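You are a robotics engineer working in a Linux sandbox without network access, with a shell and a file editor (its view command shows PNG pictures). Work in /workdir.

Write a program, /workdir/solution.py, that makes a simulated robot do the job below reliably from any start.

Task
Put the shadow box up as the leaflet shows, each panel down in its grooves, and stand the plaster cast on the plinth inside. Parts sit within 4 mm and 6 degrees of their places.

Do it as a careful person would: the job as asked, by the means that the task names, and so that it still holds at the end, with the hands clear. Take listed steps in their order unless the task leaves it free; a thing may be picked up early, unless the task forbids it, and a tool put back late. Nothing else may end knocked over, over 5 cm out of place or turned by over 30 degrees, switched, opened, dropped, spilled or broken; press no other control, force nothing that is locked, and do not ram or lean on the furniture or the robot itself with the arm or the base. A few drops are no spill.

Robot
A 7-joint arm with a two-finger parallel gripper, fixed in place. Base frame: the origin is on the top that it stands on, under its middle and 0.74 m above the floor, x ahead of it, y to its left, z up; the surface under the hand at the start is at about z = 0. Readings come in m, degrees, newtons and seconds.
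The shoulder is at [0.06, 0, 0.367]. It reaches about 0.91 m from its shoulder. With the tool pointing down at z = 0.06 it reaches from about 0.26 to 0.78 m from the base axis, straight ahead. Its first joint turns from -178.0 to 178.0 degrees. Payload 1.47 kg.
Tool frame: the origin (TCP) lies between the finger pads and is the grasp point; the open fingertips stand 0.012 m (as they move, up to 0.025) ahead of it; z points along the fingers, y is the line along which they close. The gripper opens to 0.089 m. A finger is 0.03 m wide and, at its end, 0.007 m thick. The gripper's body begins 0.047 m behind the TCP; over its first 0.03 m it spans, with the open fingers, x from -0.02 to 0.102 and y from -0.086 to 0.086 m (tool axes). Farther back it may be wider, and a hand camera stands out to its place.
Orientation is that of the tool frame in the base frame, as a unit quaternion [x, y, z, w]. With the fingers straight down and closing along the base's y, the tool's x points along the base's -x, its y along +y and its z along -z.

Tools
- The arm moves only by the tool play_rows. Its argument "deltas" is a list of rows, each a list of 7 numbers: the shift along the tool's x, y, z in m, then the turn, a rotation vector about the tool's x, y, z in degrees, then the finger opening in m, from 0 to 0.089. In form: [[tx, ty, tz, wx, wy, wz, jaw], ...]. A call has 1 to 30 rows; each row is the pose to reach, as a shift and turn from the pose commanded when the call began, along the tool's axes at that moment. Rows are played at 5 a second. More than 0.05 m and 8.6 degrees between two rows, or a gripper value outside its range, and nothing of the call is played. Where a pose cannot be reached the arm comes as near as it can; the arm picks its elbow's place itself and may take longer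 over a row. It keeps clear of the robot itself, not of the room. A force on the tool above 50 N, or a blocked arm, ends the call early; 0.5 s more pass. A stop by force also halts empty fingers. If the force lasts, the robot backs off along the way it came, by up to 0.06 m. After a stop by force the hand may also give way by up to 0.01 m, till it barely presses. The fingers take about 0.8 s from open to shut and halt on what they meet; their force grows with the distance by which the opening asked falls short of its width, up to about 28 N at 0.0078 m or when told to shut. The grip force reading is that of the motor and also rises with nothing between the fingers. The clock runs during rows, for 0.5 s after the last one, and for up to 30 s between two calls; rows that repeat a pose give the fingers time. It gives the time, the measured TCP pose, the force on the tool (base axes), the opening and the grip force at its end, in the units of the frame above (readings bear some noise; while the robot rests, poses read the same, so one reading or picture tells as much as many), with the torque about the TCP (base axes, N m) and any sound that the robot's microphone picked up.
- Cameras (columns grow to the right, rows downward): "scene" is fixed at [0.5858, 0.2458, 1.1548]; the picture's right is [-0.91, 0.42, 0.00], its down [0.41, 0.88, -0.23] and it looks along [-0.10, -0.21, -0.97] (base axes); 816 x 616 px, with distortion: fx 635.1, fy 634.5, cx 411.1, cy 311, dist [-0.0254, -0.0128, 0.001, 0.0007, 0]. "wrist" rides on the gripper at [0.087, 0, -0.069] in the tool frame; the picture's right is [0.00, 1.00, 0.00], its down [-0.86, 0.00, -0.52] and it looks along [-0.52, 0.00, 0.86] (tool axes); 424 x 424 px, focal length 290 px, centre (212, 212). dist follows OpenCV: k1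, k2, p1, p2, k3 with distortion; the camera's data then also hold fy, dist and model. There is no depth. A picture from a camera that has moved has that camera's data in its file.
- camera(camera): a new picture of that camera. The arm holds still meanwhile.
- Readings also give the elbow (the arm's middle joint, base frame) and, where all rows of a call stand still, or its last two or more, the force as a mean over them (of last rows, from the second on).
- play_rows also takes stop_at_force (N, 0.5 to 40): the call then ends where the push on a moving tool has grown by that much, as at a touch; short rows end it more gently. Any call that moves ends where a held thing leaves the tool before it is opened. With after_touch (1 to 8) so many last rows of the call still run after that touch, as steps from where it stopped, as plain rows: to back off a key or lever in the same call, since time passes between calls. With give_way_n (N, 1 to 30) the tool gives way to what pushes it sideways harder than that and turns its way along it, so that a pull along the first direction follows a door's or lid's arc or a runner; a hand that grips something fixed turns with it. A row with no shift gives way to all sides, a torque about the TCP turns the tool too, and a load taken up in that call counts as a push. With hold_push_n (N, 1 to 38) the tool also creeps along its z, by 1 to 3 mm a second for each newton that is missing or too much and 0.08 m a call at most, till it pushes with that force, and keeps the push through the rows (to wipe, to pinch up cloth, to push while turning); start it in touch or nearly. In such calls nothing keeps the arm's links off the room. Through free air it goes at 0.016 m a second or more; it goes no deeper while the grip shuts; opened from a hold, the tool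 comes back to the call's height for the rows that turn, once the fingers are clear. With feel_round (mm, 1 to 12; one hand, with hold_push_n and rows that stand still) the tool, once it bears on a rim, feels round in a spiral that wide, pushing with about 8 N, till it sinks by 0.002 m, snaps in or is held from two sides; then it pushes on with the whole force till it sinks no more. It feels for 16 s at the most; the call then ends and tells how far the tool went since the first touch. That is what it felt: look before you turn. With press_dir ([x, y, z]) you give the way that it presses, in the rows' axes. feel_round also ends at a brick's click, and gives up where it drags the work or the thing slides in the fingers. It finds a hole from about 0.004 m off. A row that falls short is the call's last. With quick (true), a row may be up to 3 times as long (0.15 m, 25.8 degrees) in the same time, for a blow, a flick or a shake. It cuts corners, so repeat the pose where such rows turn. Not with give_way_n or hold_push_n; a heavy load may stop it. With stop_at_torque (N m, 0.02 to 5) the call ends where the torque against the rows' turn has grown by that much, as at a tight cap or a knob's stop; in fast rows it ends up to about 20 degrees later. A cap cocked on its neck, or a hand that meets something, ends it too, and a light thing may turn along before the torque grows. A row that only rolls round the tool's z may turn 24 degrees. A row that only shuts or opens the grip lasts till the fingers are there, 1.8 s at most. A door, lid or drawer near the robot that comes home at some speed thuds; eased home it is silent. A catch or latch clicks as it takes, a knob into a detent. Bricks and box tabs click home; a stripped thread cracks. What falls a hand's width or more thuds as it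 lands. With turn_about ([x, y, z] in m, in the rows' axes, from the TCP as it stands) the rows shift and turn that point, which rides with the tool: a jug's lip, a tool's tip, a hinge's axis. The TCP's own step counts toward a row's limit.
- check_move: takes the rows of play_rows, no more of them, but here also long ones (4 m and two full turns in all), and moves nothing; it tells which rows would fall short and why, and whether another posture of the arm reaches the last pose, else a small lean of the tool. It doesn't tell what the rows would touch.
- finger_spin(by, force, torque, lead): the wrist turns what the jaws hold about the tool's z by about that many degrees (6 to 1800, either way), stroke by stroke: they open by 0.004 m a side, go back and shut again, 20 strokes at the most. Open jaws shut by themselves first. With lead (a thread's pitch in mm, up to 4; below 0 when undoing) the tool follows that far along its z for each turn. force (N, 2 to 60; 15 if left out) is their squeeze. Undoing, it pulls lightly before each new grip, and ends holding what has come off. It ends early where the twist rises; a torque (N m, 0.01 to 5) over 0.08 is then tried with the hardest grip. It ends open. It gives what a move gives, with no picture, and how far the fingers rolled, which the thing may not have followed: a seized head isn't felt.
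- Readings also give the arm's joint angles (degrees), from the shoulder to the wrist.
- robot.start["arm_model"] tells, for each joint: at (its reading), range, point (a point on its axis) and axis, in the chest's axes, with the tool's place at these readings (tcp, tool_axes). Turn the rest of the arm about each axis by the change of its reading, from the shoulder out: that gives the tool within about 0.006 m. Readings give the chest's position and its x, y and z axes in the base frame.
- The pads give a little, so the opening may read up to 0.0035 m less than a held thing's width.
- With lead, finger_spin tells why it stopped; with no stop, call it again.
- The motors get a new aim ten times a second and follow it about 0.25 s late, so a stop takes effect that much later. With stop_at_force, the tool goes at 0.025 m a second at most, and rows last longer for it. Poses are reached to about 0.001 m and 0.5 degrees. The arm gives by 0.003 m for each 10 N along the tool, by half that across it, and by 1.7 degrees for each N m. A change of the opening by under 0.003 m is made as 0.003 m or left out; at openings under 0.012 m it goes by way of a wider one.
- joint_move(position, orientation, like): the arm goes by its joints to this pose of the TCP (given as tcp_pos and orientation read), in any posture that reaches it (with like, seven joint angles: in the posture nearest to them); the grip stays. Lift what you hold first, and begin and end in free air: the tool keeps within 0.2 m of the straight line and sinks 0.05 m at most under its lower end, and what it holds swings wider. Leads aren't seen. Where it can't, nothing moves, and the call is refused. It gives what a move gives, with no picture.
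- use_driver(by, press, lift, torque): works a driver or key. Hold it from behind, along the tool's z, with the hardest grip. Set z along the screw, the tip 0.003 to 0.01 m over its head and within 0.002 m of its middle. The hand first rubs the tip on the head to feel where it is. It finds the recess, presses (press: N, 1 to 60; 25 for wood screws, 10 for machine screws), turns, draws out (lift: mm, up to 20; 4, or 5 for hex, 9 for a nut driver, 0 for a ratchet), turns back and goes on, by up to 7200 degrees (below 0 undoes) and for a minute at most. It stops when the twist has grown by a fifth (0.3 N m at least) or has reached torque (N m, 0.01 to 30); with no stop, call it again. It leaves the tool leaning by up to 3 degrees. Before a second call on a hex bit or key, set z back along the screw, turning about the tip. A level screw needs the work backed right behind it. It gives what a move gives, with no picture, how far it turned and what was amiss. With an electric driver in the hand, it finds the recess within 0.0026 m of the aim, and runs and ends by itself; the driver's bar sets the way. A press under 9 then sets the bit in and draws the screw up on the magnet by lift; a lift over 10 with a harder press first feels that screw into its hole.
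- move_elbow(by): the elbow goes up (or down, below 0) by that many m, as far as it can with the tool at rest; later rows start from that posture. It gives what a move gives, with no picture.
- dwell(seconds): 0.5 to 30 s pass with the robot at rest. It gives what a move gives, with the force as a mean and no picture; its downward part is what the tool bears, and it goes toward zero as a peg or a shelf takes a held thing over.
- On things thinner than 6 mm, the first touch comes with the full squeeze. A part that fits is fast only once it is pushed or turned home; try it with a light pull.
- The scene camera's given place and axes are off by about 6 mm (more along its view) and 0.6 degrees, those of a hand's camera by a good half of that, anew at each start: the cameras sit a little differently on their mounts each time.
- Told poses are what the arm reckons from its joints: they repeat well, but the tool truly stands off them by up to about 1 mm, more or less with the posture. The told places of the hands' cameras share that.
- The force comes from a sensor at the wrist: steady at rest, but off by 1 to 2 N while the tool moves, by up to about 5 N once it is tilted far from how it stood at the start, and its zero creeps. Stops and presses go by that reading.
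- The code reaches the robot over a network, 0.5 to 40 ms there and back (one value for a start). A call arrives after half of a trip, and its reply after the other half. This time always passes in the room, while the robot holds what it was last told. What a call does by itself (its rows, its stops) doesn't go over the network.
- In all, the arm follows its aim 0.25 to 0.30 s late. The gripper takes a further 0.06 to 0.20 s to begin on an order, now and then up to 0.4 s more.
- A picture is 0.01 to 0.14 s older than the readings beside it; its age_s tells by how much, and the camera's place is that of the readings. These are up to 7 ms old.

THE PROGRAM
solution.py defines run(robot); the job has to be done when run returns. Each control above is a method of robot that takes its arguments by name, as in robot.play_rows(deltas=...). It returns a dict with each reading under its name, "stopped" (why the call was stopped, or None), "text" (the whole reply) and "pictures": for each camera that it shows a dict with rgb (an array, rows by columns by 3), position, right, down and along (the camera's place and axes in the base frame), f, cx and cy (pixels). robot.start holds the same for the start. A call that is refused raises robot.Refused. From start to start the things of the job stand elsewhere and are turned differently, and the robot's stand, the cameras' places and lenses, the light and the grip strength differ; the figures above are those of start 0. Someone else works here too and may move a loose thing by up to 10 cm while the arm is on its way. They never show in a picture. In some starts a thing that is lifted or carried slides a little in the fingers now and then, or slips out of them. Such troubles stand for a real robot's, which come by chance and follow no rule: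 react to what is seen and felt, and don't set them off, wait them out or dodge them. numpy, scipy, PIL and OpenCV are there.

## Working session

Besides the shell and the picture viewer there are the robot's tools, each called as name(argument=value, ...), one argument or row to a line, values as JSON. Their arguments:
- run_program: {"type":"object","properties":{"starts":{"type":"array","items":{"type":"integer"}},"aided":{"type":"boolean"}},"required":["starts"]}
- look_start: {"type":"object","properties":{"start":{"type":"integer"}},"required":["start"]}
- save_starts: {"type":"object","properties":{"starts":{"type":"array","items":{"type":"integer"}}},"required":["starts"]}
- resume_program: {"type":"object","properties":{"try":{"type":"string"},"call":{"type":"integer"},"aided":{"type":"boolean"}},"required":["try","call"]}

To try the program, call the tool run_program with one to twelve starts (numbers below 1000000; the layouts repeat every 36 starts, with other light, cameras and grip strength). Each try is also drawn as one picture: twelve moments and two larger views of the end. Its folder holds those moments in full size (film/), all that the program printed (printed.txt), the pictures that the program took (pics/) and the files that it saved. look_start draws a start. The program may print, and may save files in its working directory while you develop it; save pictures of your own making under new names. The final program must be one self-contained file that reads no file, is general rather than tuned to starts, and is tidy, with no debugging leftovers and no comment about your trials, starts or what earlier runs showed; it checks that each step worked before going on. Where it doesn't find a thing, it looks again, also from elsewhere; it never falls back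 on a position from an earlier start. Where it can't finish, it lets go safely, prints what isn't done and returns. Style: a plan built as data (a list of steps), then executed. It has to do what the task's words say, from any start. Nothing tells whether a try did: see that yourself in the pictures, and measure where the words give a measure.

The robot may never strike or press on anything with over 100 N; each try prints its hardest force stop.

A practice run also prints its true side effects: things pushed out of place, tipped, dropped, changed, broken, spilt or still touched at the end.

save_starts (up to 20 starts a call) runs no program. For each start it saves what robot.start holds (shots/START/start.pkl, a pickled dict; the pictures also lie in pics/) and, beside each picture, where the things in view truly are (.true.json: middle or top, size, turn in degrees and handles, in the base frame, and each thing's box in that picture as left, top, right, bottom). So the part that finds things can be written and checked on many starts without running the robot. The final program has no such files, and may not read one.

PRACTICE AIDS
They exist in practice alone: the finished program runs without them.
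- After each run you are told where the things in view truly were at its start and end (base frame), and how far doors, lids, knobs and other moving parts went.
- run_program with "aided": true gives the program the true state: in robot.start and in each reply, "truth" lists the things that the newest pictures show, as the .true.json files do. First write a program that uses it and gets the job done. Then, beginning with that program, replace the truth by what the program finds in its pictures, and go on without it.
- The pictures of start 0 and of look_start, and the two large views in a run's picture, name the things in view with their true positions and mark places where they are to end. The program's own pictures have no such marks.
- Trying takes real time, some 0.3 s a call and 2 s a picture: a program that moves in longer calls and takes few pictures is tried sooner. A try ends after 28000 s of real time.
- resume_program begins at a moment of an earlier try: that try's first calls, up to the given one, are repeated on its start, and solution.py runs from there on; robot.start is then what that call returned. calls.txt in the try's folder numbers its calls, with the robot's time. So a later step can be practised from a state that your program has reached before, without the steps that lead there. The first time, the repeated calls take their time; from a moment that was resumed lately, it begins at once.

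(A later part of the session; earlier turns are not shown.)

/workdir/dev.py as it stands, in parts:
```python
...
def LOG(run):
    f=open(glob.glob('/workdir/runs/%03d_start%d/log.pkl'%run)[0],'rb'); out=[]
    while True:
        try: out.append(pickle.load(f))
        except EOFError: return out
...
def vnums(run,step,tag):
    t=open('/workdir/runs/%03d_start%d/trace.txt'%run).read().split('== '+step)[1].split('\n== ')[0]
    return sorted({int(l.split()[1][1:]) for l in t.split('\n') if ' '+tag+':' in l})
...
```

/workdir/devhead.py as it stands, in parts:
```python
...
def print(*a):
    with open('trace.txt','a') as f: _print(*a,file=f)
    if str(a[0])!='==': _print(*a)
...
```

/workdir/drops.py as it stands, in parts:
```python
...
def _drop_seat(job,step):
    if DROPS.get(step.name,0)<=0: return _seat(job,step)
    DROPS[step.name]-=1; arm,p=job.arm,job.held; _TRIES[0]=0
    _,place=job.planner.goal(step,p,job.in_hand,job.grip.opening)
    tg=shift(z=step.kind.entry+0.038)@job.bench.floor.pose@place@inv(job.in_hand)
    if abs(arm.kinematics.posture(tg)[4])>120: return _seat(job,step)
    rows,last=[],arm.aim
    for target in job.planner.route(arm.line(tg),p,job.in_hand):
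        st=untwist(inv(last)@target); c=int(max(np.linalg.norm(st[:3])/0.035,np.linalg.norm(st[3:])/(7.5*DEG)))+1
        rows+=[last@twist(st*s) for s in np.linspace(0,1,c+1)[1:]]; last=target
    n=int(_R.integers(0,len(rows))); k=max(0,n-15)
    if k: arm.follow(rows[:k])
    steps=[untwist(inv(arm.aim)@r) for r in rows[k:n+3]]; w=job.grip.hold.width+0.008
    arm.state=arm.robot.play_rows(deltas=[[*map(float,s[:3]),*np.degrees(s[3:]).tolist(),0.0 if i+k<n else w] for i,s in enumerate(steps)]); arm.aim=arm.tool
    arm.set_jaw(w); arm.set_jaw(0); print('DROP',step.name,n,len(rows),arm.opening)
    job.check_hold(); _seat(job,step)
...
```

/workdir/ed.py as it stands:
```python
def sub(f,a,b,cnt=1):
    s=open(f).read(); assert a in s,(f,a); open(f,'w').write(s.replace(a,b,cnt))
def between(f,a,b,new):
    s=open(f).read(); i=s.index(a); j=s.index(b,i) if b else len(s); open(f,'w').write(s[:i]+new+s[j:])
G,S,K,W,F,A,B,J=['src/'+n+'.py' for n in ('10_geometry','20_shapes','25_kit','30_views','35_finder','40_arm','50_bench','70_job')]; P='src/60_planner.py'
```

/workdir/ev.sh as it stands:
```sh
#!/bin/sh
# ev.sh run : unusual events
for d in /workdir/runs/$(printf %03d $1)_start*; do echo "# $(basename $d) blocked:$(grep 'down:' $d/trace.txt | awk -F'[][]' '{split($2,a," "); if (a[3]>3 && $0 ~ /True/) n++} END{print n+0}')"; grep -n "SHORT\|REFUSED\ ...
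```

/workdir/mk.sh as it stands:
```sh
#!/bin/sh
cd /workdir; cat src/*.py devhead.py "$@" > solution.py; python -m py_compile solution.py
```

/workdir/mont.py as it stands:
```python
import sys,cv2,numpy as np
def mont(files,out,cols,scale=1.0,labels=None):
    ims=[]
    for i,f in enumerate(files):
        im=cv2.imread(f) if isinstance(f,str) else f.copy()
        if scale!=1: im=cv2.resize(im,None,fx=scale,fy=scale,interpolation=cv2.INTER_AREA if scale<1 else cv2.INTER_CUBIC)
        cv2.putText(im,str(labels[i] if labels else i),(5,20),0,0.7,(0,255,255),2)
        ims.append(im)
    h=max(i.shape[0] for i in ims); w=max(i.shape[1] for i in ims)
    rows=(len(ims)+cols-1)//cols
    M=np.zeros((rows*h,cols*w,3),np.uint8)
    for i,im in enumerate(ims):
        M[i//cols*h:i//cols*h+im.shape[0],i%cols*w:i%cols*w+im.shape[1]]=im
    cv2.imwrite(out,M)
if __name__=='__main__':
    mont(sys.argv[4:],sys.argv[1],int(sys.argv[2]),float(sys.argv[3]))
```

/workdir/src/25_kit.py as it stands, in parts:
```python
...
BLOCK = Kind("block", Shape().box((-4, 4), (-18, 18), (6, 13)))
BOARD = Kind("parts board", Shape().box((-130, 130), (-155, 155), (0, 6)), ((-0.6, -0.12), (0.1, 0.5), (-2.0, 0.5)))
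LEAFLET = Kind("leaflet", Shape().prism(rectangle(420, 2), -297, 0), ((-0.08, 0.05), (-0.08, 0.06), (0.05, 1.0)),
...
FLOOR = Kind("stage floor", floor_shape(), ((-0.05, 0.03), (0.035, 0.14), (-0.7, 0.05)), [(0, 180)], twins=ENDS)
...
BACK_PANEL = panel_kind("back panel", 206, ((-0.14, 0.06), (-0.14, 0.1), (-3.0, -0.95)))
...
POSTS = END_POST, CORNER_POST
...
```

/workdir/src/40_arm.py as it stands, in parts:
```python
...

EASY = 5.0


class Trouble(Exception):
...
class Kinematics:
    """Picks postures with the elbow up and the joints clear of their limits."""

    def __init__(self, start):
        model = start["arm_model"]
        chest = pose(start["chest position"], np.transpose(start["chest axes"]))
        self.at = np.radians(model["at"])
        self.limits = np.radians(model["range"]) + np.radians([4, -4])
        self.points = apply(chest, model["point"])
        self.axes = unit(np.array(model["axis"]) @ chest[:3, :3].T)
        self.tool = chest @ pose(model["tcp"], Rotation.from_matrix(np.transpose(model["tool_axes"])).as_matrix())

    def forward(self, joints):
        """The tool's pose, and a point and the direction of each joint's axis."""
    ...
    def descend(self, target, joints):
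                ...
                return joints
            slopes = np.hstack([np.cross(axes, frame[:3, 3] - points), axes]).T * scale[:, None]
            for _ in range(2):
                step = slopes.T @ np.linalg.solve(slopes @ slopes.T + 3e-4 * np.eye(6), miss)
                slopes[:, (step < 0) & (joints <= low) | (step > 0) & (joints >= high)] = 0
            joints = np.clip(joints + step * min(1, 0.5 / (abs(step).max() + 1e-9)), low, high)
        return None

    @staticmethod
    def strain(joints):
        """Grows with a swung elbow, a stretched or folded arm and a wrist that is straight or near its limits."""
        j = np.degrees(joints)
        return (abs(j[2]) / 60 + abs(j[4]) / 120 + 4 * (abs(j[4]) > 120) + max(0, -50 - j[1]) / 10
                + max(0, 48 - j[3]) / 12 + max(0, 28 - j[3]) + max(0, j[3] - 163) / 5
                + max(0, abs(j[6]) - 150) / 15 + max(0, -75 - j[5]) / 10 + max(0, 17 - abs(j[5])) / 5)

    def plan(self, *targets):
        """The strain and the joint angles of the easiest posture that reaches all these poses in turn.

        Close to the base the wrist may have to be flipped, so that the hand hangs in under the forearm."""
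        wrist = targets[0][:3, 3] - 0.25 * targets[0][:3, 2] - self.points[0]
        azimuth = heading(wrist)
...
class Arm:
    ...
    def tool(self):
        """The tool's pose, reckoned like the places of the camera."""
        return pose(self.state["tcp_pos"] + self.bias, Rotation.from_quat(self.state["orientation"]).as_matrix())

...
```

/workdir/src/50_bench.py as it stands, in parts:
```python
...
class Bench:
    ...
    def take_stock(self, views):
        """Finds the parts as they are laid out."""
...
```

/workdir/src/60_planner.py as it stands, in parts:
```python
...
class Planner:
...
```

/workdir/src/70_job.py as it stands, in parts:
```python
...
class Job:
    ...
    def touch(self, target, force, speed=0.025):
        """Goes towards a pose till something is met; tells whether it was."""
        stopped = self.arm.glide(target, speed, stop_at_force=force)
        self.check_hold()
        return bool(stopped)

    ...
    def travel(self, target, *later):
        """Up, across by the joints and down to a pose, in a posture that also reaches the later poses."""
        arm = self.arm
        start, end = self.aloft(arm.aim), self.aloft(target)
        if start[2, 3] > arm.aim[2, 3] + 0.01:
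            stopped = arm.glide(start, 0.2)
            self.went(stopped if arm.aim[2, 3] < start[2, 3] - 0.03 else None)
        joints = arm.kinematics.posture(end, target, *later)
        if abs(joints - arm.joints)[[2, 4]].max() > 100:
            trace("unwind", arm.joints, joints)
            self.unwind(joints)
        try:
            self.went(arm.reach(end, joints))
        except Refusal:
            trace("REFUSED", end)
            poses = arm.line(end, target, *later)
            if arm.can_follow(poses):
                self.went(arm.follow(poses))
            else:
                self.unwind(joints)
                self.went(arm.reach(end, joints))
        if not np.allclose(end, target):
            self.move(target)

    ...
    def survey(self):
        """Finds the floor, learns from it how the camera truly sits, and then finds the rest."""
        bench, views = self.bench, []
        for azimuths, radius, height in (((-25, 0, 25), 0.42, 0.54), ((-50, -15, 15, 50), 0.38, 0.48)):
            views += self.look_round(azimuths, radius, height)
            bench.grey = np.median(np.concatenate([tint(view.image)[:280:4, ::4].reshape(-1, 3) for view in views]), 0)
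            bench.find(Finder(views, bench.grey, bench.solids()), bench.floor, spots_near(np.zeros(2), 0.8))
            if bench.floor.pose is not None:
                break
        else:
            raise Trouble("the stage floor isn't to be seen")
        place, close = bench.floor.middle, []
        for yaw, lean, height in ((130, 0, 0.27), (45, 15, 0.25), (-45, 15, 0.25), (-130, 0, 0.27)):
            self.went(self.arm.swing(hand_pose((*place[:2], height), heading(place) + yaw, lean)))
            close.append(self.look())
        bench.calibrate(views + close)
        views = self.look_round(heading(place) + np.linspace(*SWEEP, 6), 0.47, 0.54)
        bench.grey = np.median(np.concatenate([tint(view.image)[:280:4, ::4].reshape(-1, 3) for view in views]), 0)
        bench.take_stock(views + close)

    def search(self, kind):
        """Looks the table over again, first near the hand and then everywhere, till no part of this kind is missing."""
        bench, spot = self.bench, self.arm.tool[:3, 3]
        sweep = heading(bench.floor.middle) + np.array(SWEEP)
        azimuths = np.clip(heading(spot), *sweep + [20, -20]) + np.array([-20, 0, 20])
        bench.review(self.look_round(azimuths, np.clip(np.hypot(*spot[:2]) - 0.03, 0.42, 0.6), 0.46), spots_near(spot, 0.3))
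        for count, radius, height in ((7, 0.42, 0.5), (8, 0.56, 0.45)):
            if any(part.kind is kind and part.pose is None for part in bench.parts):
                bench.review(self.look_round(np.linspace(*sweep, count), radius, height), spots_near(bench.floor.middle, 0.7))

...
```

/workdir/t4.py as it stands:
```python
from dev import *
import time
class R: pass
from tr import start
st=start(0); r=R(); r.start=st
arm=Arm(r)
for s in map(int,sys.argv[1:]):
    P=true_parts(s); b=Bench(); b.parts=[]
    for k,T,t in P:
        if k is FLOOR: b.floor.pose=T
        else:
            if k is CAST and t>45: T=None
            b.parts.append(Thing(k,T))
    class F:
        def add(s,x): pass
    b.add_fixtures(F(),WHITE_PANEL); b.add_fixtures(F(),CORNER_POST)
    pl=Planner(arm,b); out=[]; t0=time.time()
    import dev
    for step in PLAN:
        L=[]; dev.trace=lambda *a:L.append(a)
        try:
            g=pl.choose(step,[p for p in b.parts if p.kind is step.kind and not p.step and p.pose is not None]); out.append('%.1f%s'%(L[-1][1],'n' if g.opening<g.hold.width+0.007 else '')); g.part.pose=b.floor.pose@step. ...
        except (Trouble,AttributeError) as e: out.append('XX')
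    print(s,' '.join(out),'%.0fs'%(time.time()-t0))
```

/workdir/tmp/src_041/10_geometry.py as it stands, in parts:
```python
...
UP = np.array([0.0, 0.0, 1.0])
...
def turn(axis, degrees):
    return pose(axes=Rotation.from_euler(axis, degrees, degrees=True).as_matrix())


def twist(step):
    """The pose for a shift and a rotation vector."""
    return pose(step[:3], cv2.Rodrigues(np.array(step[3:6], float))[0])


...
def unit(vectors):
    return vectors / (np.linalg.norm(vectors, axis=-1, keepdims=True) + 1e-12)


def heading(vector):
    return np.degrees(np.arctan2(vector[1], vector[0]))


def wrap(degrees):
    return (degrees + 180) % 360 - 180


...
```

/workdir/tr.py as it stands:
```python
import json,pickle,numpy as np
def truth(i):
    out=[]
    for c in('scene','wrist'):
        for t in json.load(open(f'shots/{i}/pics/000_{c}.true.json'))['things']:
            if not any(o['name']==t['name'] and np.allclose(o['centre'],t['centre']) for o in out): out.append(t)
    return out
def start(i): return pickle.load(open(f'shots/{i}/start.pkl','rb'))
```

```bash
cd /workdir; export OMP_NUM_THREADS=1; python - <<'EOF'
from dev import *
from tr import truth
import re
best={}
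for d in sorted(glob.glob('runs/0[2-4]*_start*/log.pkl')):
    r,s=map(int,re.findall(r'(\d+)_start(\d+)',d)[0])
    T=truth(s%36); 
    bp=[np.array(t['centre']) for t in T if t['name']=='back panel'][0]; cp=np.mean([t['centre'] for t in T if 'post' in t['name']],0)
    u=unit((bp-cp)[:2]); n=np.array([u[1],-u[0]]); n=n if n@bp[:2]>0 else -n
    L=LOG((r,s))
    e=np.array([x['elbow'] for _,_,x in L]); j=np.array([x['joint angles'] for _,_,x in L]); bl=np.array(['outside' in str(x['stopped']) for _,_,x in L])
    back=-(e[:,:2]@n); i=np.argmax(back*~bl)
    if s%36 not in best or back[i]>best[s%36][0]: best[s%36]=(back[i],r,s,heading(n),j[i].astype(int),e[i],j[~bl,1].min())
    for i in np.nonzero(bl)[0]: print('BLOCK',r,s,round(back[i],3),j[i].astype(int),e[i],L[i][2]['stopped'][:50])
for k in sorted(best): b=best[k]; print(k,'%.3f'%b[0],b[1],b[2],'n %.0f'%b[3],b[4],b[5],b[6])
EOF
```

```text
BLOCK 28 43 0.149 [-146   54   46  165   -7  -33 -170] [-0.14 -0.17  0.51] stopped in row 8: the arm was blocked (forearm on 
BLOCK 28 43 0.148 [-146   54   44  166  -11  -34 -169] [-0.14 -0.18  0.51] stopped in row 8: the arm was blocked (forearm on 
BLOCK 28 47 0.064 [ -69   77   57  120 -173   35  -22] [ 0.2  -0.26  0.4 ] stopped in row 8: the arm was blocked (forearm on 
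BLOCK 42 239 -0.044 [ -99   44   49  125   93   36 -166] [ 0.06 -0.23  0.55] stopped in row 7: the arm was blocked (hand on som
BLOCK 42 239 -0.043 [ -99   43   49  126   94   36 -165] [ 0.06 -0.23  0.56] stopped in row 7: the arm was blocked (hand on som
BLOCK 42 239 -0.043 [ -99   43   48  126   93   36 -165] [ 0.06 -0.23  0.55] stopped in row 8: the arm was blocked (hand on som
BLOCK 42 239 -0.044 [ -99   43   49  127   94   36 -165] [ 0.06 -0.23  0.56] stopped in row 7: the arm was blocked (hand on som
BLOCK 42 239 -0.045 [ -99   43   48  126   93   36 -164] [ 0.06 -0.23  0.56] stopped in row 7: the arm was blocked (hand on som
BLOCK 45 250 0.176 [ 26 -61   2 155 -19  88  95] [-0.15 -0.1   0.55] the arm was blocked (forearm on something outside)
BLOCK 45 250 0.178 [ 24 -64  11 158 -20  88  95] [-0.16 -0.09  0.54] the arm was blocked (forearm on something outside)
BLOCK 45 250 0.167 [ 20 -62   6 155 -16  86  91] [-0.16 -0.08  0.55] the arm was blocked (forearm on something outside)
BLOCK 45 250 0.167 [ 20 -62   6 155 -16  86  90] [-0.16 -0.08  0.55] the arm was blocked (forearm on something outside)
BLOCK 45 250 0.176 [ 26 -61   2 155 -19  87  95] [-0.15 -0.1   0.55] the arm was blocked (forearm on something outside)
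BLOCK 45 250 0.176 [ 26 -61   2 155 -19  88  95] [-0.15 -0.1   0.55] the arm was blocked (forearm on something outside)
0 0.128 33 144 n 49 [ 31 -46   0 133  -4  57   6] [-0.09 -0.09  0.61] -48.8
1 0.128 33 145 n 47 [ 31 -46   0 134  -4  57   6] [-0.09 -0.09  0.61] -50.1
2 0.142 28 38 n 49 [ 40 -48   0 148  -7  45  10] [-0.08 -0.12  0.6 ] -51.0
3 0.164 33 147 n 3 [ 16 -61 -17 153 -36  88  95] [-0.16 -0.08  0.55] -61.5
4 0.121 33 148 n 3 [  0 -47   0 134   0  58   0] [-0.12  0.    0.6 ] -47.6
5 0.126 37 149 n 2 [-13 -50   0 149   2  46  -3] [-0.13  0.04  0.59] -50.5
6 0.122 40 222 n 5 [  0 -47   0 134   0  58   0] [-0.12 -0.    0.6 ] -47.9
7 0.125 28 43 n 4 [  0 -48   0 135   0  58   0] [-0.12  0.    0.6 ] -48.5
8 0.122 35 188 n 6 [  0 -48   0 135   0  57   0] [-0.12 -0.    0.6 ] -48.1
9 0.123 25 81 n 3 [  0 -48   0 134   0  58   0] [-0.12 -0.    0.6 ] -48.1
10 0.139 31 82 n 49 [  11  -63   22  166   20   76 -100] [-0.18 -0.03  0.54] -64.6
11 0.140 37 155 n 49 [ 37 -48   0 148  -5  45   9] [-0.09 -0.11  0.6 ] -50.5
12 0.122 40 228 n 5 [  0 -48   0 134   0  58   0] [-0.12 -0.    0.6 ] -48.0
13 0.170 30 49 n 48 [ 71 -64 -39 143 -30  76 -15] [ 0.01 -0.24  0.53] -69.5
14 0.138 36 158 n 48 [ 41 -47   0 147  -5  45   9] [-0.07 -0.12  0.6 ] -48.1
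15 0.122 41 231 n 4 [  0 -47   0 134   0  58   0] [-0.12 -0.    0.6 ] -47.7
16 0.120 36 160 n 6 [  0 -47   0 134   0  58   0] [-0.12 -0.    0.6 ] -49.7
17 0.129 31 89 n 47 [ 31 -46   0 134  -4  57   6] [-0.09 -0.09  0.61] -50.0
18 0.128 41 234 n 48 [ 31 -46   0 134  -4  57   7] [-0.09 -0.09  0.61] -47.6
19 0.169 36 163 n 5 [  6 -58 -42 163 -13  73 -98] [-0.16 -0.06  0.55] -58.6
20 0.122 41 236 n 5 [  0 -47   0 134   0  57   0] [-0.12 -0.    0.6 ] -47.9
21 0.128 41 237 n 49 [ 30 -46   0 134  -4  57   7] [-0.09 -0.09  0.61] -48.4
22 0.122 34 166 n 3 [  0 -47   0 134   0  58   0] [-0.12 -0.    0.6 ] -47.8
23 0.132 42 239 n 5 [ 11 -50   0 149  -1  46   3] [-0.13 -0.04  0.59] -50.6
24 0.188 25 60 n 3 [-167   63   94  146  -38   71  -97] [-0.18 -0.11  0.5 ] -53.0
25 0.121 42 241 n 2 [  0 -47   0 134   0  57   0] [-0.12  0.    0.6 ] -47.6
26 0.123 34 170 n 4 [  0 -48   0 134   0  58   0] [-0.12  0.    0.6 ] -48.0
27 0.123 44 243 n 3 [  0 -48   0 134   0  58   0] [-0.12 -0.    0.6 ] -48.8
28 0.132 44 244 n 2 [  7 -50   0 149  -1  46   2] [-0.13 -0.03  0.59] -50.5
29 0.130 45 281 n 4 [ 12 -50   0 149  -1  46   2] [-0.13 -0.04  0.59] -50.3
30 0.141 44 246 n 47 [ 40 -47   0 147  -6  45  10] [-0.08 -0.12  0.6 ] -61.9
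31 0.121 45 247 n 3 [  0 -47   0 134   0  58   0] [-0.12 -0.    0.6 ] -76.9
32 0.121 45 248 n 3 [  0 -47   0 134   0  58   0] [-0.12  0.    0.6 ] -47.7
33 0.121 31 105 n 5 [  0 -47   0 134   0  58   0] [-0.12  0.    0.6 ] -47.9
34 0.128 45 250 n 46 [ 31 -46   0 133  -4  57   7] [-0.09 -0.09  0.61] -47.9
35 0.121 45 251 n 3 [  0 -47   0 134   0  58   0] [-0.12 -0.    0.6 ] -48.7
```

```bash
cd /workdir; export OMP_NUM_THREADS=1; python - <<'EOF'
from dev import *
import re
for d in sorted(glob.glob('runs/0[34]*_start*/log.pkl')):
    r,s=map(int,re.findall(r'(\d+)_start(\d+)',d)[0])
    if s==250 or r==42: continue
    L=LOG((r,s)); tr=open(d.replace('log.pkl','trace.txt')).read().split('\n')
    last=-99
    for n,k,x in L:
        j=np.array(x['joint angles']); e=np.array(x['elbow'])
        if (j[1]<-52 or e[:2]@unit(np.array(x['tcp_pos'][:2]))<-0.14) and x['time_s']-last>0:
            step=[l for l in tr if l.startswith('==') or l.startswith('  t') and float(l.split()[0][1:])>=x['time_s']]
            i=[i for i,l in enumerate(step) if l.startswith('  t')]; name=step[i[0]-1] if i else ''
            print(r,s,s%36,name[3:15],n[:5],x['time_s'],np.array(x['tcp_pos']),Rotation.from_quat(x['orientation']).as_matrix()[:,2],j.astype(int),e); last=x['time_s']
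EOF
```

```text
30 49 13 back left po play_ 79.4 [0.35 0.1  0.4 ] [ 0.13  0.26 -0.96] [ 71 -64 -39 143 -30  76 -15] [ 0.01 -0.24  0.53]
30 49 13 back left po play_ 84.0 [ 0.69 -0.23  0.27] [-0.  0. -1.] [ 131  -61 -114   56  -52   87  -38] [ 0.27 -0.17  0.49]
30 49 13 back left po play_ 84.8 [ 0.69 -0.23  0.26] [ 0.  0. -1.] [ 130  -62 -114   58  -53   85  -37] [ 0.27 -0.17  0.49]
30 49 13 back left po play_ 86.2 [ 0.69 -0.23  0.26] [ 0.  0. -1.] [ 130  -62 -114   58  -53   86  -38] [ 0.27 -0.18  0.48]
30 49 13 back left po play_ 87.4 [ 0.69 -0.23  0.2 ] [-0.  0. -1.] [ 128  -65 -116   63  -56   80  -36] [ 0.27 -0.19  0.47]
30 49 13 back left po play_ 88.5 [ 0.69 -0.23  0.2 ] [ 0.  0. -1.] [ 128  -65 -116   63  -56   80  -37] [ 0.27 -0.19  0.47]
30 49 13 back left po play_ 91.4 [ 0.69 -0.23  0.15] [ 0.  0. -1.] [ 128  -69 -117   65  -58   75  -36] [ 0.27 -0.19  0.45]
30 49 13 back left po play_ 92.8 [ 0.69 -0.23  0.15] [-0.  0. -1.] [ 128  -69 -117   65  -58   75  -36] [ 0.27 -0.19  0.45]
30 49 13 back left po play_ 94.3 [ 0.69 -0.23  0.18] [ 0.  0. -1.] [ 128  -67 -116   64  -57   78  -36] [ 0.27 -0.19  0.46]
31 132 24 458 v54 choo joint 18.5 [ 0.28 -0.13  0.25] [ 0.09 -0.24 -0.97] [-23 -51   0 173 -15  49  55] [-0.12  0.08  0.59]
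31 82 10 left tie rai joint 457.8 [0.22 0.12 0.27] [-0.  0. -1.] [   7  -64   27  167   25   75 -104] [-0.19 -0.01  0.54]
31 82 10 left tie rai play_ 458.5 [0.22 0.12 0.25] [-0.  0. -1.] [   8  -63   28  170   26   72 -104] [-0.18 -0.01  0.54]
31 82 10 left tie rai play_ 461.3 [0.22 0.12 0.24] [-0.  0. -1.] [   9  -62   29  172   28   70 -103] [-0.18 -0.01  0.54]
31 82 10 left tie rai play_ 462.6 [0.22 0.12 0.22] [-0.  0. -1.] [  10  -60   31  174   30   65 -103] [-0.17 -0.02  0.55]
31 82 10 left tie rai play_ 464.8 [0.22 0.12 0.21] [-0.  0. -1.] [  10  -58   34  175   32   62 -104] [-0.17 -0.01  0.56]
31 82 10 left tie rai play_ 466.6 [0.22 0.12 0.2 ] [-0.  0. -1.] [  15  -54   30  177   29   56 -100] [-0.15 -0.03  0.58]
31 82 10 left tie rai play_ 467.9 [0.22 0.12 0.2 ] [-0.  0. -1.] [  15  -54   30  177   29   56 -100] [-0.15 -0.03  0.58]
31 82 10 left tie rai play_ 469.6 [0.22 0.12 0.29] [-0.  0. -1.] [  11  -63   22  166   20   76 -100] [-0.18 -0.03  0.54]
33 147 3 back right p joint 125.5 [ 0.27 -0.13  0.37] [ 0.03 -0.37 -0.93] [ 16 -61 -17 153 -36  88  95] [-0.16 -0.08  0.55]
33 147 3 front left p play_ 137.2 [ 0.27 -0.1   0.23] [ 0.03 -0.37 -0.93] [ 15 -57 -24 174 -47  67 108] [-0.15 -0.08  0.57]
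33 147 3 front left p play_ 139.8 [ 0.27 -0.1   0.27] [ 0.03 -0.37 -0.93] [ 16 -60 -21 170 -42  74 105] [-0.16 -0.08  0.55]
33 168 24 603 v70 pick joint 20.0 [ 0.28 -0.13  0.25] [ 0.09 -0.24 -0.97] [-22 -51   0 172 -15  49  56] [-0.12  0.07  0.59]
33 168 24 front right  joint 226.8 [ 0.2  -0.02  0.37] [-0.35  0.14 -0.93] [  23  -55  -25  145   -8  105 -147] [-0.13 -0.11  0.57]
34 174 30 42 v12 find: play_ 0.8 [ 0.45 -0.09  0.33] [ 0. -0. -1.] [-100  -53   67  125   47   84  128] [0.15 0.21 0.56]
36 163 19 back left po play_ 96.6 [ 0.26 -0.03  0.2 ] [ 0.02  0.38 -0.92] [  8 -53 -48 173 -18  58 -98] [-0.14 -0.07  0.57]
36 163 19 back left po play_ 106.0 [ 0.25 -0.06  0.23] [ 0.02  0.38 -0.92] [   6  -55  -46  167  -16   66 -100] [-0.15 -0.06  0.56]
36 163 19 back right p play_ 107.8 [ 0.25 -0.06  0.27] [ 0.02  0.38 -0.92] [  6 -58 -42 163 -13  73 -98] [-0.16 -0.06  0.55]
36 163 19 red panel play_ 328.6 [ 0.25 -0.13  0.31] [-0.  0. -1.] [-16 -53 -14 159 -11  73  71] [-0.14  0.05  0.58]
36 163 19 red panel play_ 330.0 [ 0.25 -0.13  0.29] [-0.  0. -1.] [-17 -52 -14 161 -12  70  71] [-0.14  0.05  0.59]
36 163 19 red panel play_ 332.1 [ 0.25 -0.13  0.28] [-0.  0. -1.] [-17 -51 -15 163 -12  67  71] [-0.13  0.05  0.59]
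36 163 19 white panel play_ 343.9 [ 0.25 -0.13  0.27] [ 0.    0.01 -1.  ] [-18 -51 -15 165 -12  65  70] [-0.13  0.05  0.59]
36 163 19 left tie rai play_ 418.6 [ 0.25 -0.1   0.29] [ 0.  0. -1.] [ -36  -54    7  164    6   69 -121] [-0.1   0.13  0.58]
36 166 22 white panel play_ 354.3 [ 0.25 -0.13  0.31] [ 0.  0. -1.] [-30 -51  -3 159  -2  72  65] [-0.11  0.1   0.59]
36 166 22 white panel play_ 355.7 [ 0.25 -0.13  0.29] [ 0.  0. -1.] [-30 -51  -3 162  -3  68  65] [-0.11  0.1   0.59]
36 166 22 right tie ra play_ 419.6 [ 0.25 -0.11  0.25] [ 0.  0. -1.] [ -40  -52   11  169   10   63 -121] [-0.09  0.14  0.59]
36 166 22 right tie ra play_ 430.6 [ 0.25 -0.1   0.28] [ 0.   -0.01 -1.  ] [ -41  -55   11  165    9   69 -121] [-0.09  0.15  0.58]
36 170 26 plaster cast play_ 275.5 [ 0.37 -0.24  0.1 ] [-0.47  0.01 -0.88] [  90  -53 -114  117  -57   82    3] [ 0.11 -0.25  0.52]
36 170 26 plaster cast play_ 277.2 [ 0.37 -0.24  0.1 ] [-0.47  0.01 -0.88] [  90  -54 -114  117  -58   82    3] [ 0.11 -0.25  0.52]
36 170 26 plaster cast play_ 282.9 [ 0.37 -0.24  0.1 ] [-0.47  0.01 -0.88] [  90  -53 -114  117  -57   82    3] [ 0.11 -0.25  0.52]
36 170 26 plaster cast play_ 284.7 [ 0.37 -0.24  0.1 ] [-0.47  0.01 -0.88] [  90  -54 -115  117  -58   82    3] [ 0.11 -0.25  0.52]
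36 170 26 plaster cast play_ 290.3 [ 0.37 -0.24  0.1 ] [-0.47  0.01 -0.88] [  90  -53 -114  117  -57   82    3] [ 0.11 -0.25  0.52]
36 170 26 plaster cast play_ 292.6 [ 0.37 -0.24  0.09] [-0.47  0.01 -0.88] [  90  -55 -115  117  -58   82    3] [ 0.11 -0.25  0.52]
36 170 26 plaster cast play_ 293.9 [ 0.37 -0.24  0.09] [-0.47  0.01 -0.88] [  90  -55 -115  117  -58   82    3] [ 0.11 -0.25  0.52]
44 246 30 white panel joint 414.6 [0.3  0.06 0.35] [ 0. -0. -1.] [-21 -52  26 150  20  80  32] [-0.12  0.1   0.58]
44 246 30 white panel play_ 415.4 [0.3  0.06 0.33] [ 0. -0. -1.] [-20 -52  27 153  21  76  31] [-0.12  0.1   0.58]
44 246 30 white panel play_ 419.3 [0.28 0.03 0.31] [ 0. -0. -1.] [-20 -59  22 160  19  77  28] [-0.15  0.1   0.56]
44 246 30 white panel play_ 420.7 [0.28 0.03 0.29] [ 0.01 -0.01 -1.  ] [-19 -59  24 163  21  74  29] [-0.15  0.1   0.56]
44 246 30 white panel play_ 422.4 [0.28 0.03 0.29] [ 0.01 -0.   -1.  ] [-19 -58  24 163  21  73  29] [-0.15  0.1   0.56]
44 246 30 white panel play_ 423.6 [0.28 0.03 0.32] [ 0.01 -0.   -1.  ] [-20 -59  22 159  19  78  29] [-0.15  0.1   0.56]
44 246 30 white panel play_ 424.8 [0.3  0.06 0.33] [ 0.01 -0.01 -1.  ] [-20 -52  27 153  21  76  33] [-0.12  0.09  0.58]
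44 246 30 white panel play_ 428.2 [0.27 0.03 0.31] [ 0.03 -0.03 -1.  ] [-17 -61  22 161  19  76  31] [-0.16  0.09  0.55]
44 246 30 white panel play_ 429.5 [0.27 0.03 0.29] [ 0.03 -0.03 -1.  ] [-17 -60  23 164  20  73  31] [-0.16  0.09  0.55]
44 246 30 white panel play_ 431.7 [0.27 0.03 0.28] [ 0.03 -0.02 -1.  ] [-16 -60  24 166  21  70  31] [-0.15  0.09  0.55]
44 246 30 white panel play_ 432.9 [0.27 0.03 0.3 ] [ 0.03 -0.03 -1.  ] [-17 -61  22 162  19  75  31] [-0.16  0.09  0.55]
44 246 30 white panel play_ 434.1 [0.3  0.06 0.32] [ 0.03 -0.03 -1.  ] [-17 -54  27 155  21  74  35] [-0.13  0.09  0.58]
44 246 30 white panel joint 455.3 [0.29 0.07 0.35] [-0.  0. -1.] [-19 -54  25 150  21  81  33] [-0.13  0.09  0.57]
44 246 30 white panel play_ 456.1 [0.29 0.07 0.33] [-0. -0. -1.] [-18 -54  27 154  22  78  33] [-0.13  0.09  0.57]
44 246 30 white panel joint 477.2 [0.29 0.07 0.35] [ 0.  0. -1.] [-19 -55  25 151  21  81  33] [-0.13  0.09  0.57]
44 246 30 white panel play_ 478.0 [0.29 0.07 0.33] [-0. -0. -1.] [-18 -55  27 154  22  78  33] [-0.13  0.09  0.57]
44 246 30 white panel joint 499.1 [0.29 0.07 0.35] [ 0. -0. -1.] [-19 -55  25 151  21  81  33] [-0.13  0.09  0.57]
44 246 30 white panel play_ 499.9 [0.29 0.07 0.33] [ 0. -0. -1.] [-18 -55  27 154  22  78  33] [-0.13  0.09  0.57]
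44 246 30 white panel play_ 503.2 [0.26 0.04 0.31] [ 0. -0. -1.] [-16 -61  21 161  19  79  31] [-0.16  0.09  0.55]
44 246 30 white panel play_ 504.6 [0.27 0.04 0.29] [ 0. -0. -1.] [-16 -61  23 164  20  76  31] [-0.16  0.08  0.55]
44 246 30 white panel play_ 506.8 [0.27 0.04 0.28] [ 0. -0. -1.] [-15 -61  23 166  21  73  31] [-0.16  0.08  0.55]
44 246 30 left tie rai play_ 516.3 [0.27 0.04 0.23] [ 0.01 -0.   -1.  ] [ -6 -54  20 173  18  60  37] [-0.15  0.04  0.58]
44 246 30 left tie rai play_ 517.6 [0.27 0.04 0.27] [ 0.01 -0.   -1.  ] [ -7 -58  17 167  15  70  37] [-0.16  0.05  0.56]
44 246 30 right tie ra play_ 569.9 [0.27 0.04 0.26] [-0.  0. -1.] [  -2  -54   12  169   11   65 -139] [-0.15  0.02  0.58]
44 246 30 right tie ra play_ 572.7 [0.27 0.03 0.24] [-0.    0.01 -1.  ] [  -2  -53   12  171   11   61 -139] [-0.14  0.02  0.58]
44 246 30 roof shade play_ 580.5 [0.27 0.03 0.29] [-0.  0. -1.] [  -3  -56   11  165   10   71 -139] [-0.16  0.02  0.57]
45 247 31 plaster cast play_ 273.3 [ 0.32 -0.14  0.3 ] [-0.12  0.1  -0.99] [ 52 -70 -60 140 -46  97  61] [-0.07 -0.24  0.49]
45 247 31 plaster cast play_ 275.7 [ 0.34 -0.25  0.13] [-0.43  0.25 -0.87] [ 74 -73 -97 114 -60 101  36] [ 0.04 -0.29  0.44]
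45 247 31 plaster cast play_ 278.8 [ 0.34 -0.25  0.12] [-0.44  0.24 -0.87] [ 75 -74 -99 114 -62  99  35] [ 0.04 -0.29  0.44]
45 247 31 plaster cast play_ 280.2 [ 0.34 -0.25  0.1 ] [-0.44  0.24 -0.87] [  75  -76 -101  114  -64   98   35] [ 0.04 -0.29  0.43]
45 247 31 plaster cast play_ 282.4 [ 0.34 -0.25  0.09] [-0.44  0.24 -0.87] [  76  -76 -102  114  -65   97   35] [ 0.04 -0.29  0.42]
45 247 31 plaster cast play_ 283.8 [ 0.34 -0.25  0.09] [-0.44  0.24 -0.87] [  76  -76 -102  114  -65   97   35] [ 0.04 -0.29  0.42]
45 247 31 back panel play_ 285.4 [ 0.37 -0.27  0.17] [-0.43  0.24 -0.87] [ 79 -71 -95 106 -57 105  33] [ 0.06 -0.29  0.45]
45 247 31 back panel play_ 287.0 [ 0.37 -0.27  0.27] [-0.43  0.24 -0.87] [ 79 -65 -87 101 -49 113  32] [ 0.06 -0.27  0.49]
```

```bash
cd /workdir; export OMP_NUM_THREADS=1; python - <<'EOF'
from dev import *
from tr import start,truth
import re
K=Kinematics(start(0)); print(K.forward(np.radians(start(0)['joint angles']))[1][3],start(0)['elbow'])
E=[]
for d in sorted(glob.glob('runs/04[0145]_start*/log.pkl')):
    r,s=map(int,re.findall(r'(\d+)_start(\d+)',d)[0]); L=LOG((r,s))
    for (_,_,a),(n,k,b) in zip(L,L[1:]):
        if n=='play_rows' and len(k['deltas'])>7 and not b['stopped'] and 'stop_at_force' not in k:
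            j=np.radians(a['joint angles']); T=K.forward(j)[0]
            for row in k['deltas']:
                if j is not None: j=K.descend(T@twist(np.r_[row[:3],np.radians(row[3:6])]),j)
            if j is None: continue
            e=K.forward(j)[1][3]; et=K.forward(np.radians(b['joint angles']))[1][3]
            E.append(np.linalg.norm((e-et)[:2]))
            if E[-1]>0.05: print(r,s,b['time_s'],np.array(a['joint angles']).astype(int),np.degrees(j).astype(int),np.array(b['joint angles']).astype(int),e,et)
print(len(E),np.percentile(E,[50,75,90,97]))
for s in range(36):
    B=[t for t in truth(s) if t['name']=='parts board']
    if len(B)==2: print(s,round(wrap(2*(heading(np.subtract(B[0]['centre'],B[1]['centre']))+90))/2,1),end='; ')
EOF
grep -h "board:" runs/04[0145]*/trace.txt | awk '{gsub(/\[/,""); printf "%s %s  ", $4,$5; if (NR%2==0) print ""}' | python -c "
import sys,numpy as np
for l in sys.stdin:
    a=np.array(l.split(),float); print(round((np.degrees(np.arctan2(a[1]-a[3],a[0]-a[2]))+180)%180-90,1),end=' ')"
```

```text
[0.06 0.01 0.66] [0.063, 0.0091, 0.665]
290 [0.   0.   0.   0.01]
29 -0.7; -3.4 0.5 -1.1 44.8 0.5 43.5 -0.7 45.0 1.2 44.2 0.2 -2.8 -0.7 43.0 -0.2 -1.9 -2.4 44.3 -1.5 -0.7 
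```

```bash
cd /workdir; python - <<'EOF'
from ed import *
sub(A,'''"""Picks postures with the elbow up and the joints clear of their limits."""''','''"""Picks postures with the elbow up and the joints clear of their limits; rear holds the ways in which the wall may lie."""''')
sub(A,'''        self.at = np.radians(model["at"])
''','''        self.rear = unit(np.array([[-1, -1, 0], [-1, 0, 0], [-1, 1, 0]]))
        self.at = np.radians(model["at"])
''')
sub(A,'''    @staticmethod
    def strain(joints):
        """Grows with a swung elbow, a stretched or folded arm and a wrist that is straight or near its limits."""
        j = np.degrees(joints)
        return (abs(j[2]) / 60 + abs(j[4]) / 120 + 4 * (abs(j[4]) > 120) + max(0, -50 - j[1]) / 10
''','''    def backward(self, joints):
        """How far the elbow goes towards the wall."""
        return (self.rear @ self.forward(joints)[1][3]).max()

    def strain(self, joints):
        """Grows with an elbow that is swung or near the wall, a stretched or folded arm and a wrist that is straight or near its limits."""
        j, backward = np.degrees(joints), self.backward(joints)
        return (max(0, backward - 0.125) / 0.02 + max(0, backward - ELBOW_ROOM) / 0.002
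                + abs(j[2]) / 60 + abs(j[4]) / 120 + 4 * (abs(j[4]) > 120) + max(0, -50 - j[1]) / 10
''')
sub(A,"EASY = 5.0\n","EASY = 5.0\nELBOW_ROOM = 0.145\n")
sub(J,'''        if abs(joints - arm.joints)[[2, 4]].max() > 100:
''','''        backward = max(map(arm.kinematics.backward, np.radians(np.linspace(arm.joints, joints, 7)[2:-2])))
        if abs(joints - arm.joints)[[2, 4]].max() > 100 or backward > ELBOW_ROOM + 0.008:
''')
sub(J,'''        bench.take_stock(views + close)
''','''        bench.take_stock(views + close)
        if len(bench.boards) == 2:
            across = unit(np.cross(UP, bench.boards[0][0][:3, 3] - bench.boards[1][0][:3, 3]))
            self.arm.kinematics.rear = -np.sign(across @ place) * across[None]
''')
sub(J,"(((-25, 0, 25), 0.42, 0.54), ((-50, -15, 15, 50), 0.38, 0.48))","(((-25, 0, 25), 0.45, 0.54), ((-50, -15, 15, 50), 0.42, 0.48))")
sub(J,"0.03, 0.42, 0.6), 0.46)","0.03, 0.44, 0.6), 0.46)")
sub(J,"((7, 0.42, 0.5), (8, 0.56, 0.45))","((7, 0.44, 0.5), (8, 0.56, 0.45))")
sub('t4.py',"    pl=Planner(arm,b)","""    u=[p.middle for p in b.parts if p.kind is BACK_PANEL][0]-np.mean([p.middle for p in b.parts if p.kind in POSTS],0); n=45*round((heading(u)-90)/45)
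    arm.kinematics.rear=-turn('z',n)[None,:3,0] if os.environ.get('W','1')=='1' else np.zeros((1,3))
    pl=Planner(arm,b)""")
sub('t4.py',"print(s,","print(s,n,")
EOF
./mk.sh; export OMP_NUM_THREADS=1 OPENBLAS_NUM_THREADS=1; python t4.py $(seq 0 35) > tmp/w1.txt; W=0 python t4.py $(seq 0 35) > tmp/w0.txt; sed -i 's/ [0-9]*s$//' tmp/w?.txt; diff tmp/w0.txt tmp/w1.txt | grep '^[<>]' | sort -k2,2n -s
```

```text
(no output)
```

```bash
cd /workdir; cat tmp/w1.txt | head -40
```

```text
0 45 2.6 1.9 0.0 0.7 2.3 0.1 0.0 0.0 0.6 0.0 0.0 0.0
1 45 0.0 1.3 0.0 0.7 1.6 0.0 0.0 0.0 0.0 0.0 5.5 0.0
2 45 0.0 1.9 0.0 0.3 1.7 0.0 0.0 0.0 0.2 0.0 0.0 0.9
3 0 0.4 5.0 0.0 0.7 2.5 0.0 0.0 1.1 1.4 0.0 0.4 0.0
4 0 2.6 2.6 0.0 0.7 2.8 0.0 0.0 1.0 1.1 0.0 0.0 0.0
5 0 0.0 1.2 0.0 0.6 1.7 0.8 0.0 1.1 1.4 0.0 1.8 0.0
6 0 2.2 0.7 0.0 0.6 3.1 0.0 0.0 1.5 0.9 0.5 0.0 0.0
7 0 1.2 3.3 0.8 0.6 1.1 0.0 0.0 1.1 1.4 0.0 0.4 0.0
8 0 0.0 0.8 0.0 0.0 1.6 2.4 0.0 0.5 1.4 0.5 0.0 0.0
9 0 2.3 0.0 0.0 0.0 2.8 0.4 0.0 1.4 1.0 1.2 0.6 0.2
10 45 2.7 0.0 2.6 0.0 3.4 1.1 0.0 7.0 0.0 5.5 0.0 1.0
11 45 0.0 1.6 0.0 0.6 1.9 2.2 0.0 0.0 0.6 0.0 1.6 0.0
12 0 0.0 0.7 1.3 0.0 2.5 0.2 0.0 0.5 3.5 0.0 0.0 0.0
13 45 0.0 1.2 0.0 0.7 1.4 0.3 0.0 0.0 0.4 1.1 0.0 0.0
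14 45 0.0 1.0 1.3 0.6 2.5 0.0 0.0 0.1 0.7 0.0 4.3 1.8
15 0 0.3 1.9 0.0 1.3 3.1 0.3 0.0 0.7 0.8 0.0 0.0 0.0
16 0 3.0 0.2 0.6 0.0 3.0 1.2 0.0 2.4 0.7 2.0 1.6 0.0
17 45 2.7 2.4 0.0 0.7 2.3 XX 0.0 0.9 0.3 0.7 4.9 0.0
18 45 0.0 4.7 0.0 0.7 2.2 0.9 0.0 0.0 0.3 0.0 0.0 0.0
19 0 3.8 0.6 0.9 0.0 3.3 0.8 0.0 4.6 0.8 2.6 3.5 0.0
20 0 0.0 2.1 0.0 1.6 2.4 0.3 0.0 1.1 1.5 0.0 0.1 0.0
21 45 0.0 1.2 0.7 0.7 2.4 0.2 0.0 XX 0.2 0.0 0.0 0.0
22 0 0.0 1.0 0.0 3.5 3.3 0.8 0.0 0.0 3.9 0.1 2.5 0.0
23 0 0.6 2.0 0.0 0.7 1.1 0.1 0.0 1.1 1.4 0.0 0.0 0.0
24 0 0.0 3.0 0.0 4.9 4.4 6.8 0.0 0.6 8.1 1.3 7.6 0.0
25 0 0.5 4.6 0.0 0.7 3.2 0.3 0.0 1.1 1.5 0.0 0.6 0.1
26 0 0.5 4.9 0.0 0.7 3.0 XX 0.0 0.6 0.6 0.0 0.1 1.1
27 0 0.0 2.1 0.1 0.1 1.8 0.0 0.0 0.0 1.3 0.0 0.0 0.0
28 0 1.6 2.1 1.1 0.7 1.9 0.1 0.0 0.6 0.6 0.0 0.0 2.7
29 0 0.9 2.4 0.0 0.6 3.3 0.0 0.0 1.1 1.4 0.0 0.0 0.0
30 45 0.0 1.1 0.0 3.9 3.7 1.7 0.0 0.0 5.9 0.0 3.4 0.0
31 0 1.2 2.6 0.0 0.7 2.2 XX 0.0 1.0 1.2 0.1 0.5 0.0
32 0 0.0 3.0 0.0 0.7 3.1 0.0 0.0 0.8 1.1 0.0 0.0 1.3
33 0 0.7 4.2 0.0 1.2 3.6 4.7 0.0 0.4 0.9 0.0 0.7 0.0
34 45 3.8 1.4 0.0 0.4 3.1 2.8 0.0 1.0 0.4 1.2 0.9 0.0
35 0 0.0 1.2 1.2 0.7 3.2 XX 0.0 1.1 2.4 0.0 0.0 1.4
```

```bash
cd /workdir; sed -n '11p;22p;31p' tmp/w0.txt; grep -n "rear" src/*.py t4.py; export OMP_NUM_THREADS=1;  python - <<'EOF'
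from dev import *
from tr import start
K=Kinematics(start(0)); K.rear=-turn('z',45)[None,:3,0]
for j in ([7,-64,27,167,25,75,-104],[26,-61,2,155,-19,88,95]): print(K.backward(np.radians(j)),K.strain(np.radians(j)))
EOF
grep -A3 "== red panel" runs/041_start237/trace.txt | cut -c1-120
```

```text
10 45 2.7 0.0 2.6 0.0 3.4 1.1 0.0 7.0 0.0 5.5 0.0 1.0
21 45 0.0 1.2 0.7 0.7 2.4 0.2 0.0 XX 0.2 0.0 0.0 0.0
30 45 0.0 1.1 0.0 3.9 3.7 1.7 0.0 0.0 5.9 0.0 3.4 0.0
src/40_arm.py:16:    """Picks postures with the elbow up and the joints clear of their limits; rear holds the ways in which the wall may lie."""
src/40_arm.py:21:        self.rear = unit(np.array([[-1, -1, 0], [-1, 0, 0], [-1, 1, 0]]))
src/40_arm.py:37:    def forearm(self, joints):
src/40_arm.py:38:        """Points along the middle of the forearm, from the wrist to the elbow."""
src/40_arm.py:59:        return (self.rear @ self.forward(joints)[1][3]).max()
src/40_arm.py:72:        Close to the base the wrist may have to be flipped, so that the hand hangs in under the forearm."""
src/60_planner.py:74:        forearm = self.arm.kinematics.forearm(postures[-1])
src/60_planner.py:75:        if min(forearm[:, 2].min(), cdist(forearm, obstacles[np.hypot(*obstacles[:, :2].T) > 0.13]).min()) < 0.075:
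src/70_job.py:138:            self.arm.kinematics.rear = -np.sign(across @ place) * across[None]
t4.py:18:    arm.kinematics.rear=-turn('z',n)[None,:3,0] if os.environ.get('W','1')=='1' else np.zeros((1,3))
0.13429875746029257 3.323271206347962
0.17525057344930414 18.929482063783954
== red panel
  t299 v41 choose: 0.0434 [ 10. 0. -30. 180. 0. 0.] 0.0280 True
  t303 v42 still: share 0.52 sup 126 [ 0.26 0.18 -0.12 -0.02 -0.01 -0.05]
  t303 v42 pick: share 0.52 sup 126 [ 0.29 0.19 -0.02 -0.03 -0.01 -0.05]
```

```bash
cd /workdir; sed -n '/== plinth/,/== plaster/p' runs/045_start281/trace.txt | grep -v review | cut -c1-130; sed -n '/== roof/,$p' runs/045_start281/trace.txt | grep -v "review\|still\|held" | cut -c1-130;  ./ev.sh 45 | grep -v 250 | grep -v "back left post:\|not done"; grep -c "FLOOR MOVED" runs/045*/trace.txt
```

```text
== plinth
  t194 v28 choose: 3.2667 [ -0. -3.88 3.49 -119.27 -119.27 -15.7 ] 0.0740 True
  t204 v29 still: share 0.75 sup 116 [-0.06 0.36 0.09 -0.02 -0.07 0.02]
  t204 v29 pick: share 0.76 sup 115 [-0.15 0.48 0.68 0.52 -1.09 0.06]
  t206 v30 still: share 0.64 sup 122 [-2.81 13.14 -0.55 0.11 0.11 1.25]
plinth: the plinth has been moved
== plinth
  t215 v33 find: plinth 1.1968 [421.23 42.33 23.09 -5.11 2.94 -8.65]
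  t215 v33    fit: share 0.70 sup 84 [421.05 42.08 26.54 -2.74 2.6 -3.51]
== plinth
  t215 v33 choose: 4.6624 [ -0. 0. 5. 178.46 23.49 0. ] 0.0740 True
  t227 v34 still: share 0.55 sup 159 [-0.3 -0.27 0.13 0.23 -0.25 0.07]
  t227 v34 pick: share 0.64 sup 246 [-0.03 -0.39 1.9 2.79 -2.36 -4.38]
  t229 v35 still: share 0.82 sup 168 [-0.33 -0.34 -0.3 0.14 -0.12 0.02]
  t229 v35 pick: share 0.69 sup 414 [-0.28 -0.27 -0.27 0.26 -0.19 -0.19]
  t234 v35 grip: 0.0580 [0.3, 0.4, 0.4]
  t235 v35 lift: 0.0580 0.6000
  t241 v36 TRUTH: turning plinth [ 1.2  -0.78 -0.41] 0
  t241 v36 held: share 0.68 sup 162 [-0.08 0.08 -0.04 0.05 -0.46 0. ]
  t241 v36 slid: share 0.68 sup 162 [-0.09 0.08 -0.03 0.05 -0.46 0. ] 46 46 [46, 45, 46, 45, 45, 46, -21]
  t241 v36 built: share 0.52 sup 207 [-0.61 0.63 -0.06 -0. -0.01 0.1 ]
  t248 v36 down: [-0.01 -0.11 -0.27] [-0.1, 0.2, 0.3] True
  t251 v37 pick: share 0.78 sup 128 [ 0.86 0.37 -0.79 0.08 -0.45 -0. ]
== plaster cast
== roof shade
  t445 v63 choose: 0.0012 [ 25. 0. 11. 180. 0. 0.] 0.0720 True
  t452 v64 pick: share 0.70 sup 239 [ 0.36 -0.19 -0.21 0. -0.06 0.08]
  t454 v65 pick: share 0.69 sup 468 [-0.01 0.1 0.34 -2.61 0.25 -0.02]
  t459 v66 grip: 0.0560 [-0.6, -0.3, 0.2]
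  t460 v66 lift: 0.0560 0.5000
  t464 v66 LOST: time_s: 464.1; tcp_pos: [0.3258, -0.4287, 0.1755]; orientation: [-0.042, 0.999, 0.001, 0.003]; force: [-0.5, -0.1
roof shade: the roof shade slipped out of the fingers
== roof shade
  t472 v69 find: roof shade 1.5111 [ 344.72 -433.43 16.1 -1.14 -0.85 1.63]
  t472 v69    fit: share 0.76 sup 205 [ 346.54 -433.57 20.55 -0.67 2.39 -178.53]
== roof shade
  t472 v69 choose: 0.0085 [ 25. 0. 11. 180. 0. 0.] 0.0720 True
  t484 v70 pick: share 0.67 sup 473 [ 0.18 -0.32 -0.26 0.99 0.24 0.08]
  t487 v71 pick: share 0.69 sup 700 [ 0.05 -0.09 -0.66 0.32 0.29 0. ]
  t493 v72 grip: 0.0560 [-0.2, -0.2, 0.5]
  t494 v72 lift: 0.0560 0.4000
  t498 v72 LOST: time_s: 498.5; tcp_pos: [0.3373, -0.398, 0.2514]; orientation: [-0.228, 0.974, -0.002, 0.001]; force: [-0.5, -0.3
roof shade: the roof shade slipped out of the fingers
== roof shade
  t506 v75 find: roof shade 1.7211 [ 345.31 -406.97 19.58 -3.3 0.04 12.38]
  t506 v75    fit: share 0.79 sup 232 [ 348.01 -406.73 16.88 -3.09 -9.67 -167.14]
== roof shade
  t506 v75 choose: 0.7209 [ 25. 0. 11. 180. 0. 0.] 0.0720 True
  t519 v76 pick: share 0.75 sup 439 [ 0.05 -0.71 0.26 5.51 0.33 0.04]
  t522 v77 pick: share 0.68 sup 665 [-0. -0.21 0.2 -0.37 -0.01 -0.01]
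  t527 v78 grip: 0.0560 [0.2, -0.2, 0.6]
  t528 v78 lift: 0.0560 0.2000
  t536 v79 TRUTH: roof shade [ 0.91  0.11 -0.23] 2
  t536 v79 slid: share 0.80 sup 139 [ 0.35 -0.17 -0.35 0.06 0.21 0.05] 55 55 [55, -67, -63, -68, -65, -69, -65]
  t536 v79 built: share 0.86 sup 173 [ 0.22 0.07 -0.01 0. 0.01 -0.18]
  t544 v79 down: [0.33 0.23 0.14] [-0.1, -0.4, 0.1] True
  t547 v80 pick: share 0.82 sup 226 [ 0.03 -0.57 -0.59 -0.03 0.07 0.22]
# 045_start247 blocked:0
# 045_start248 blocked:0
120:stopped: the back left post couldn't be fitted
# 045_start251 blocked:0
# 045_start281 blocked:0
91:plinth: the plinth has been moved
201:  t433 v62 WIDER: share 0.49 sup 401 [ 0.15 -0.14 -0.04 0.02 0.01 -0.35]
213:  t464 v66 LOST: time_s: 464.1; tcp_pos: [0.3258, -0.4287, 0.1755]; orientation: [-0.0
214:roof shade: the roof shade slipped out of the fingers
228:  t498 v72 LOST: time_s: 498.5; tcp_pos: [0.3373, -0.398, 0.2514]; orientation: [-0.22
229:roof shade: the roof shade slipped out of the fingers
runs/045_start247/trace.txt:0
runs/045_start248/trace.txt:0
runs/045_start250/trace.txt:0
runs/045_start251/trace.txt:0
runs/045_start281/trace.txt:0
```

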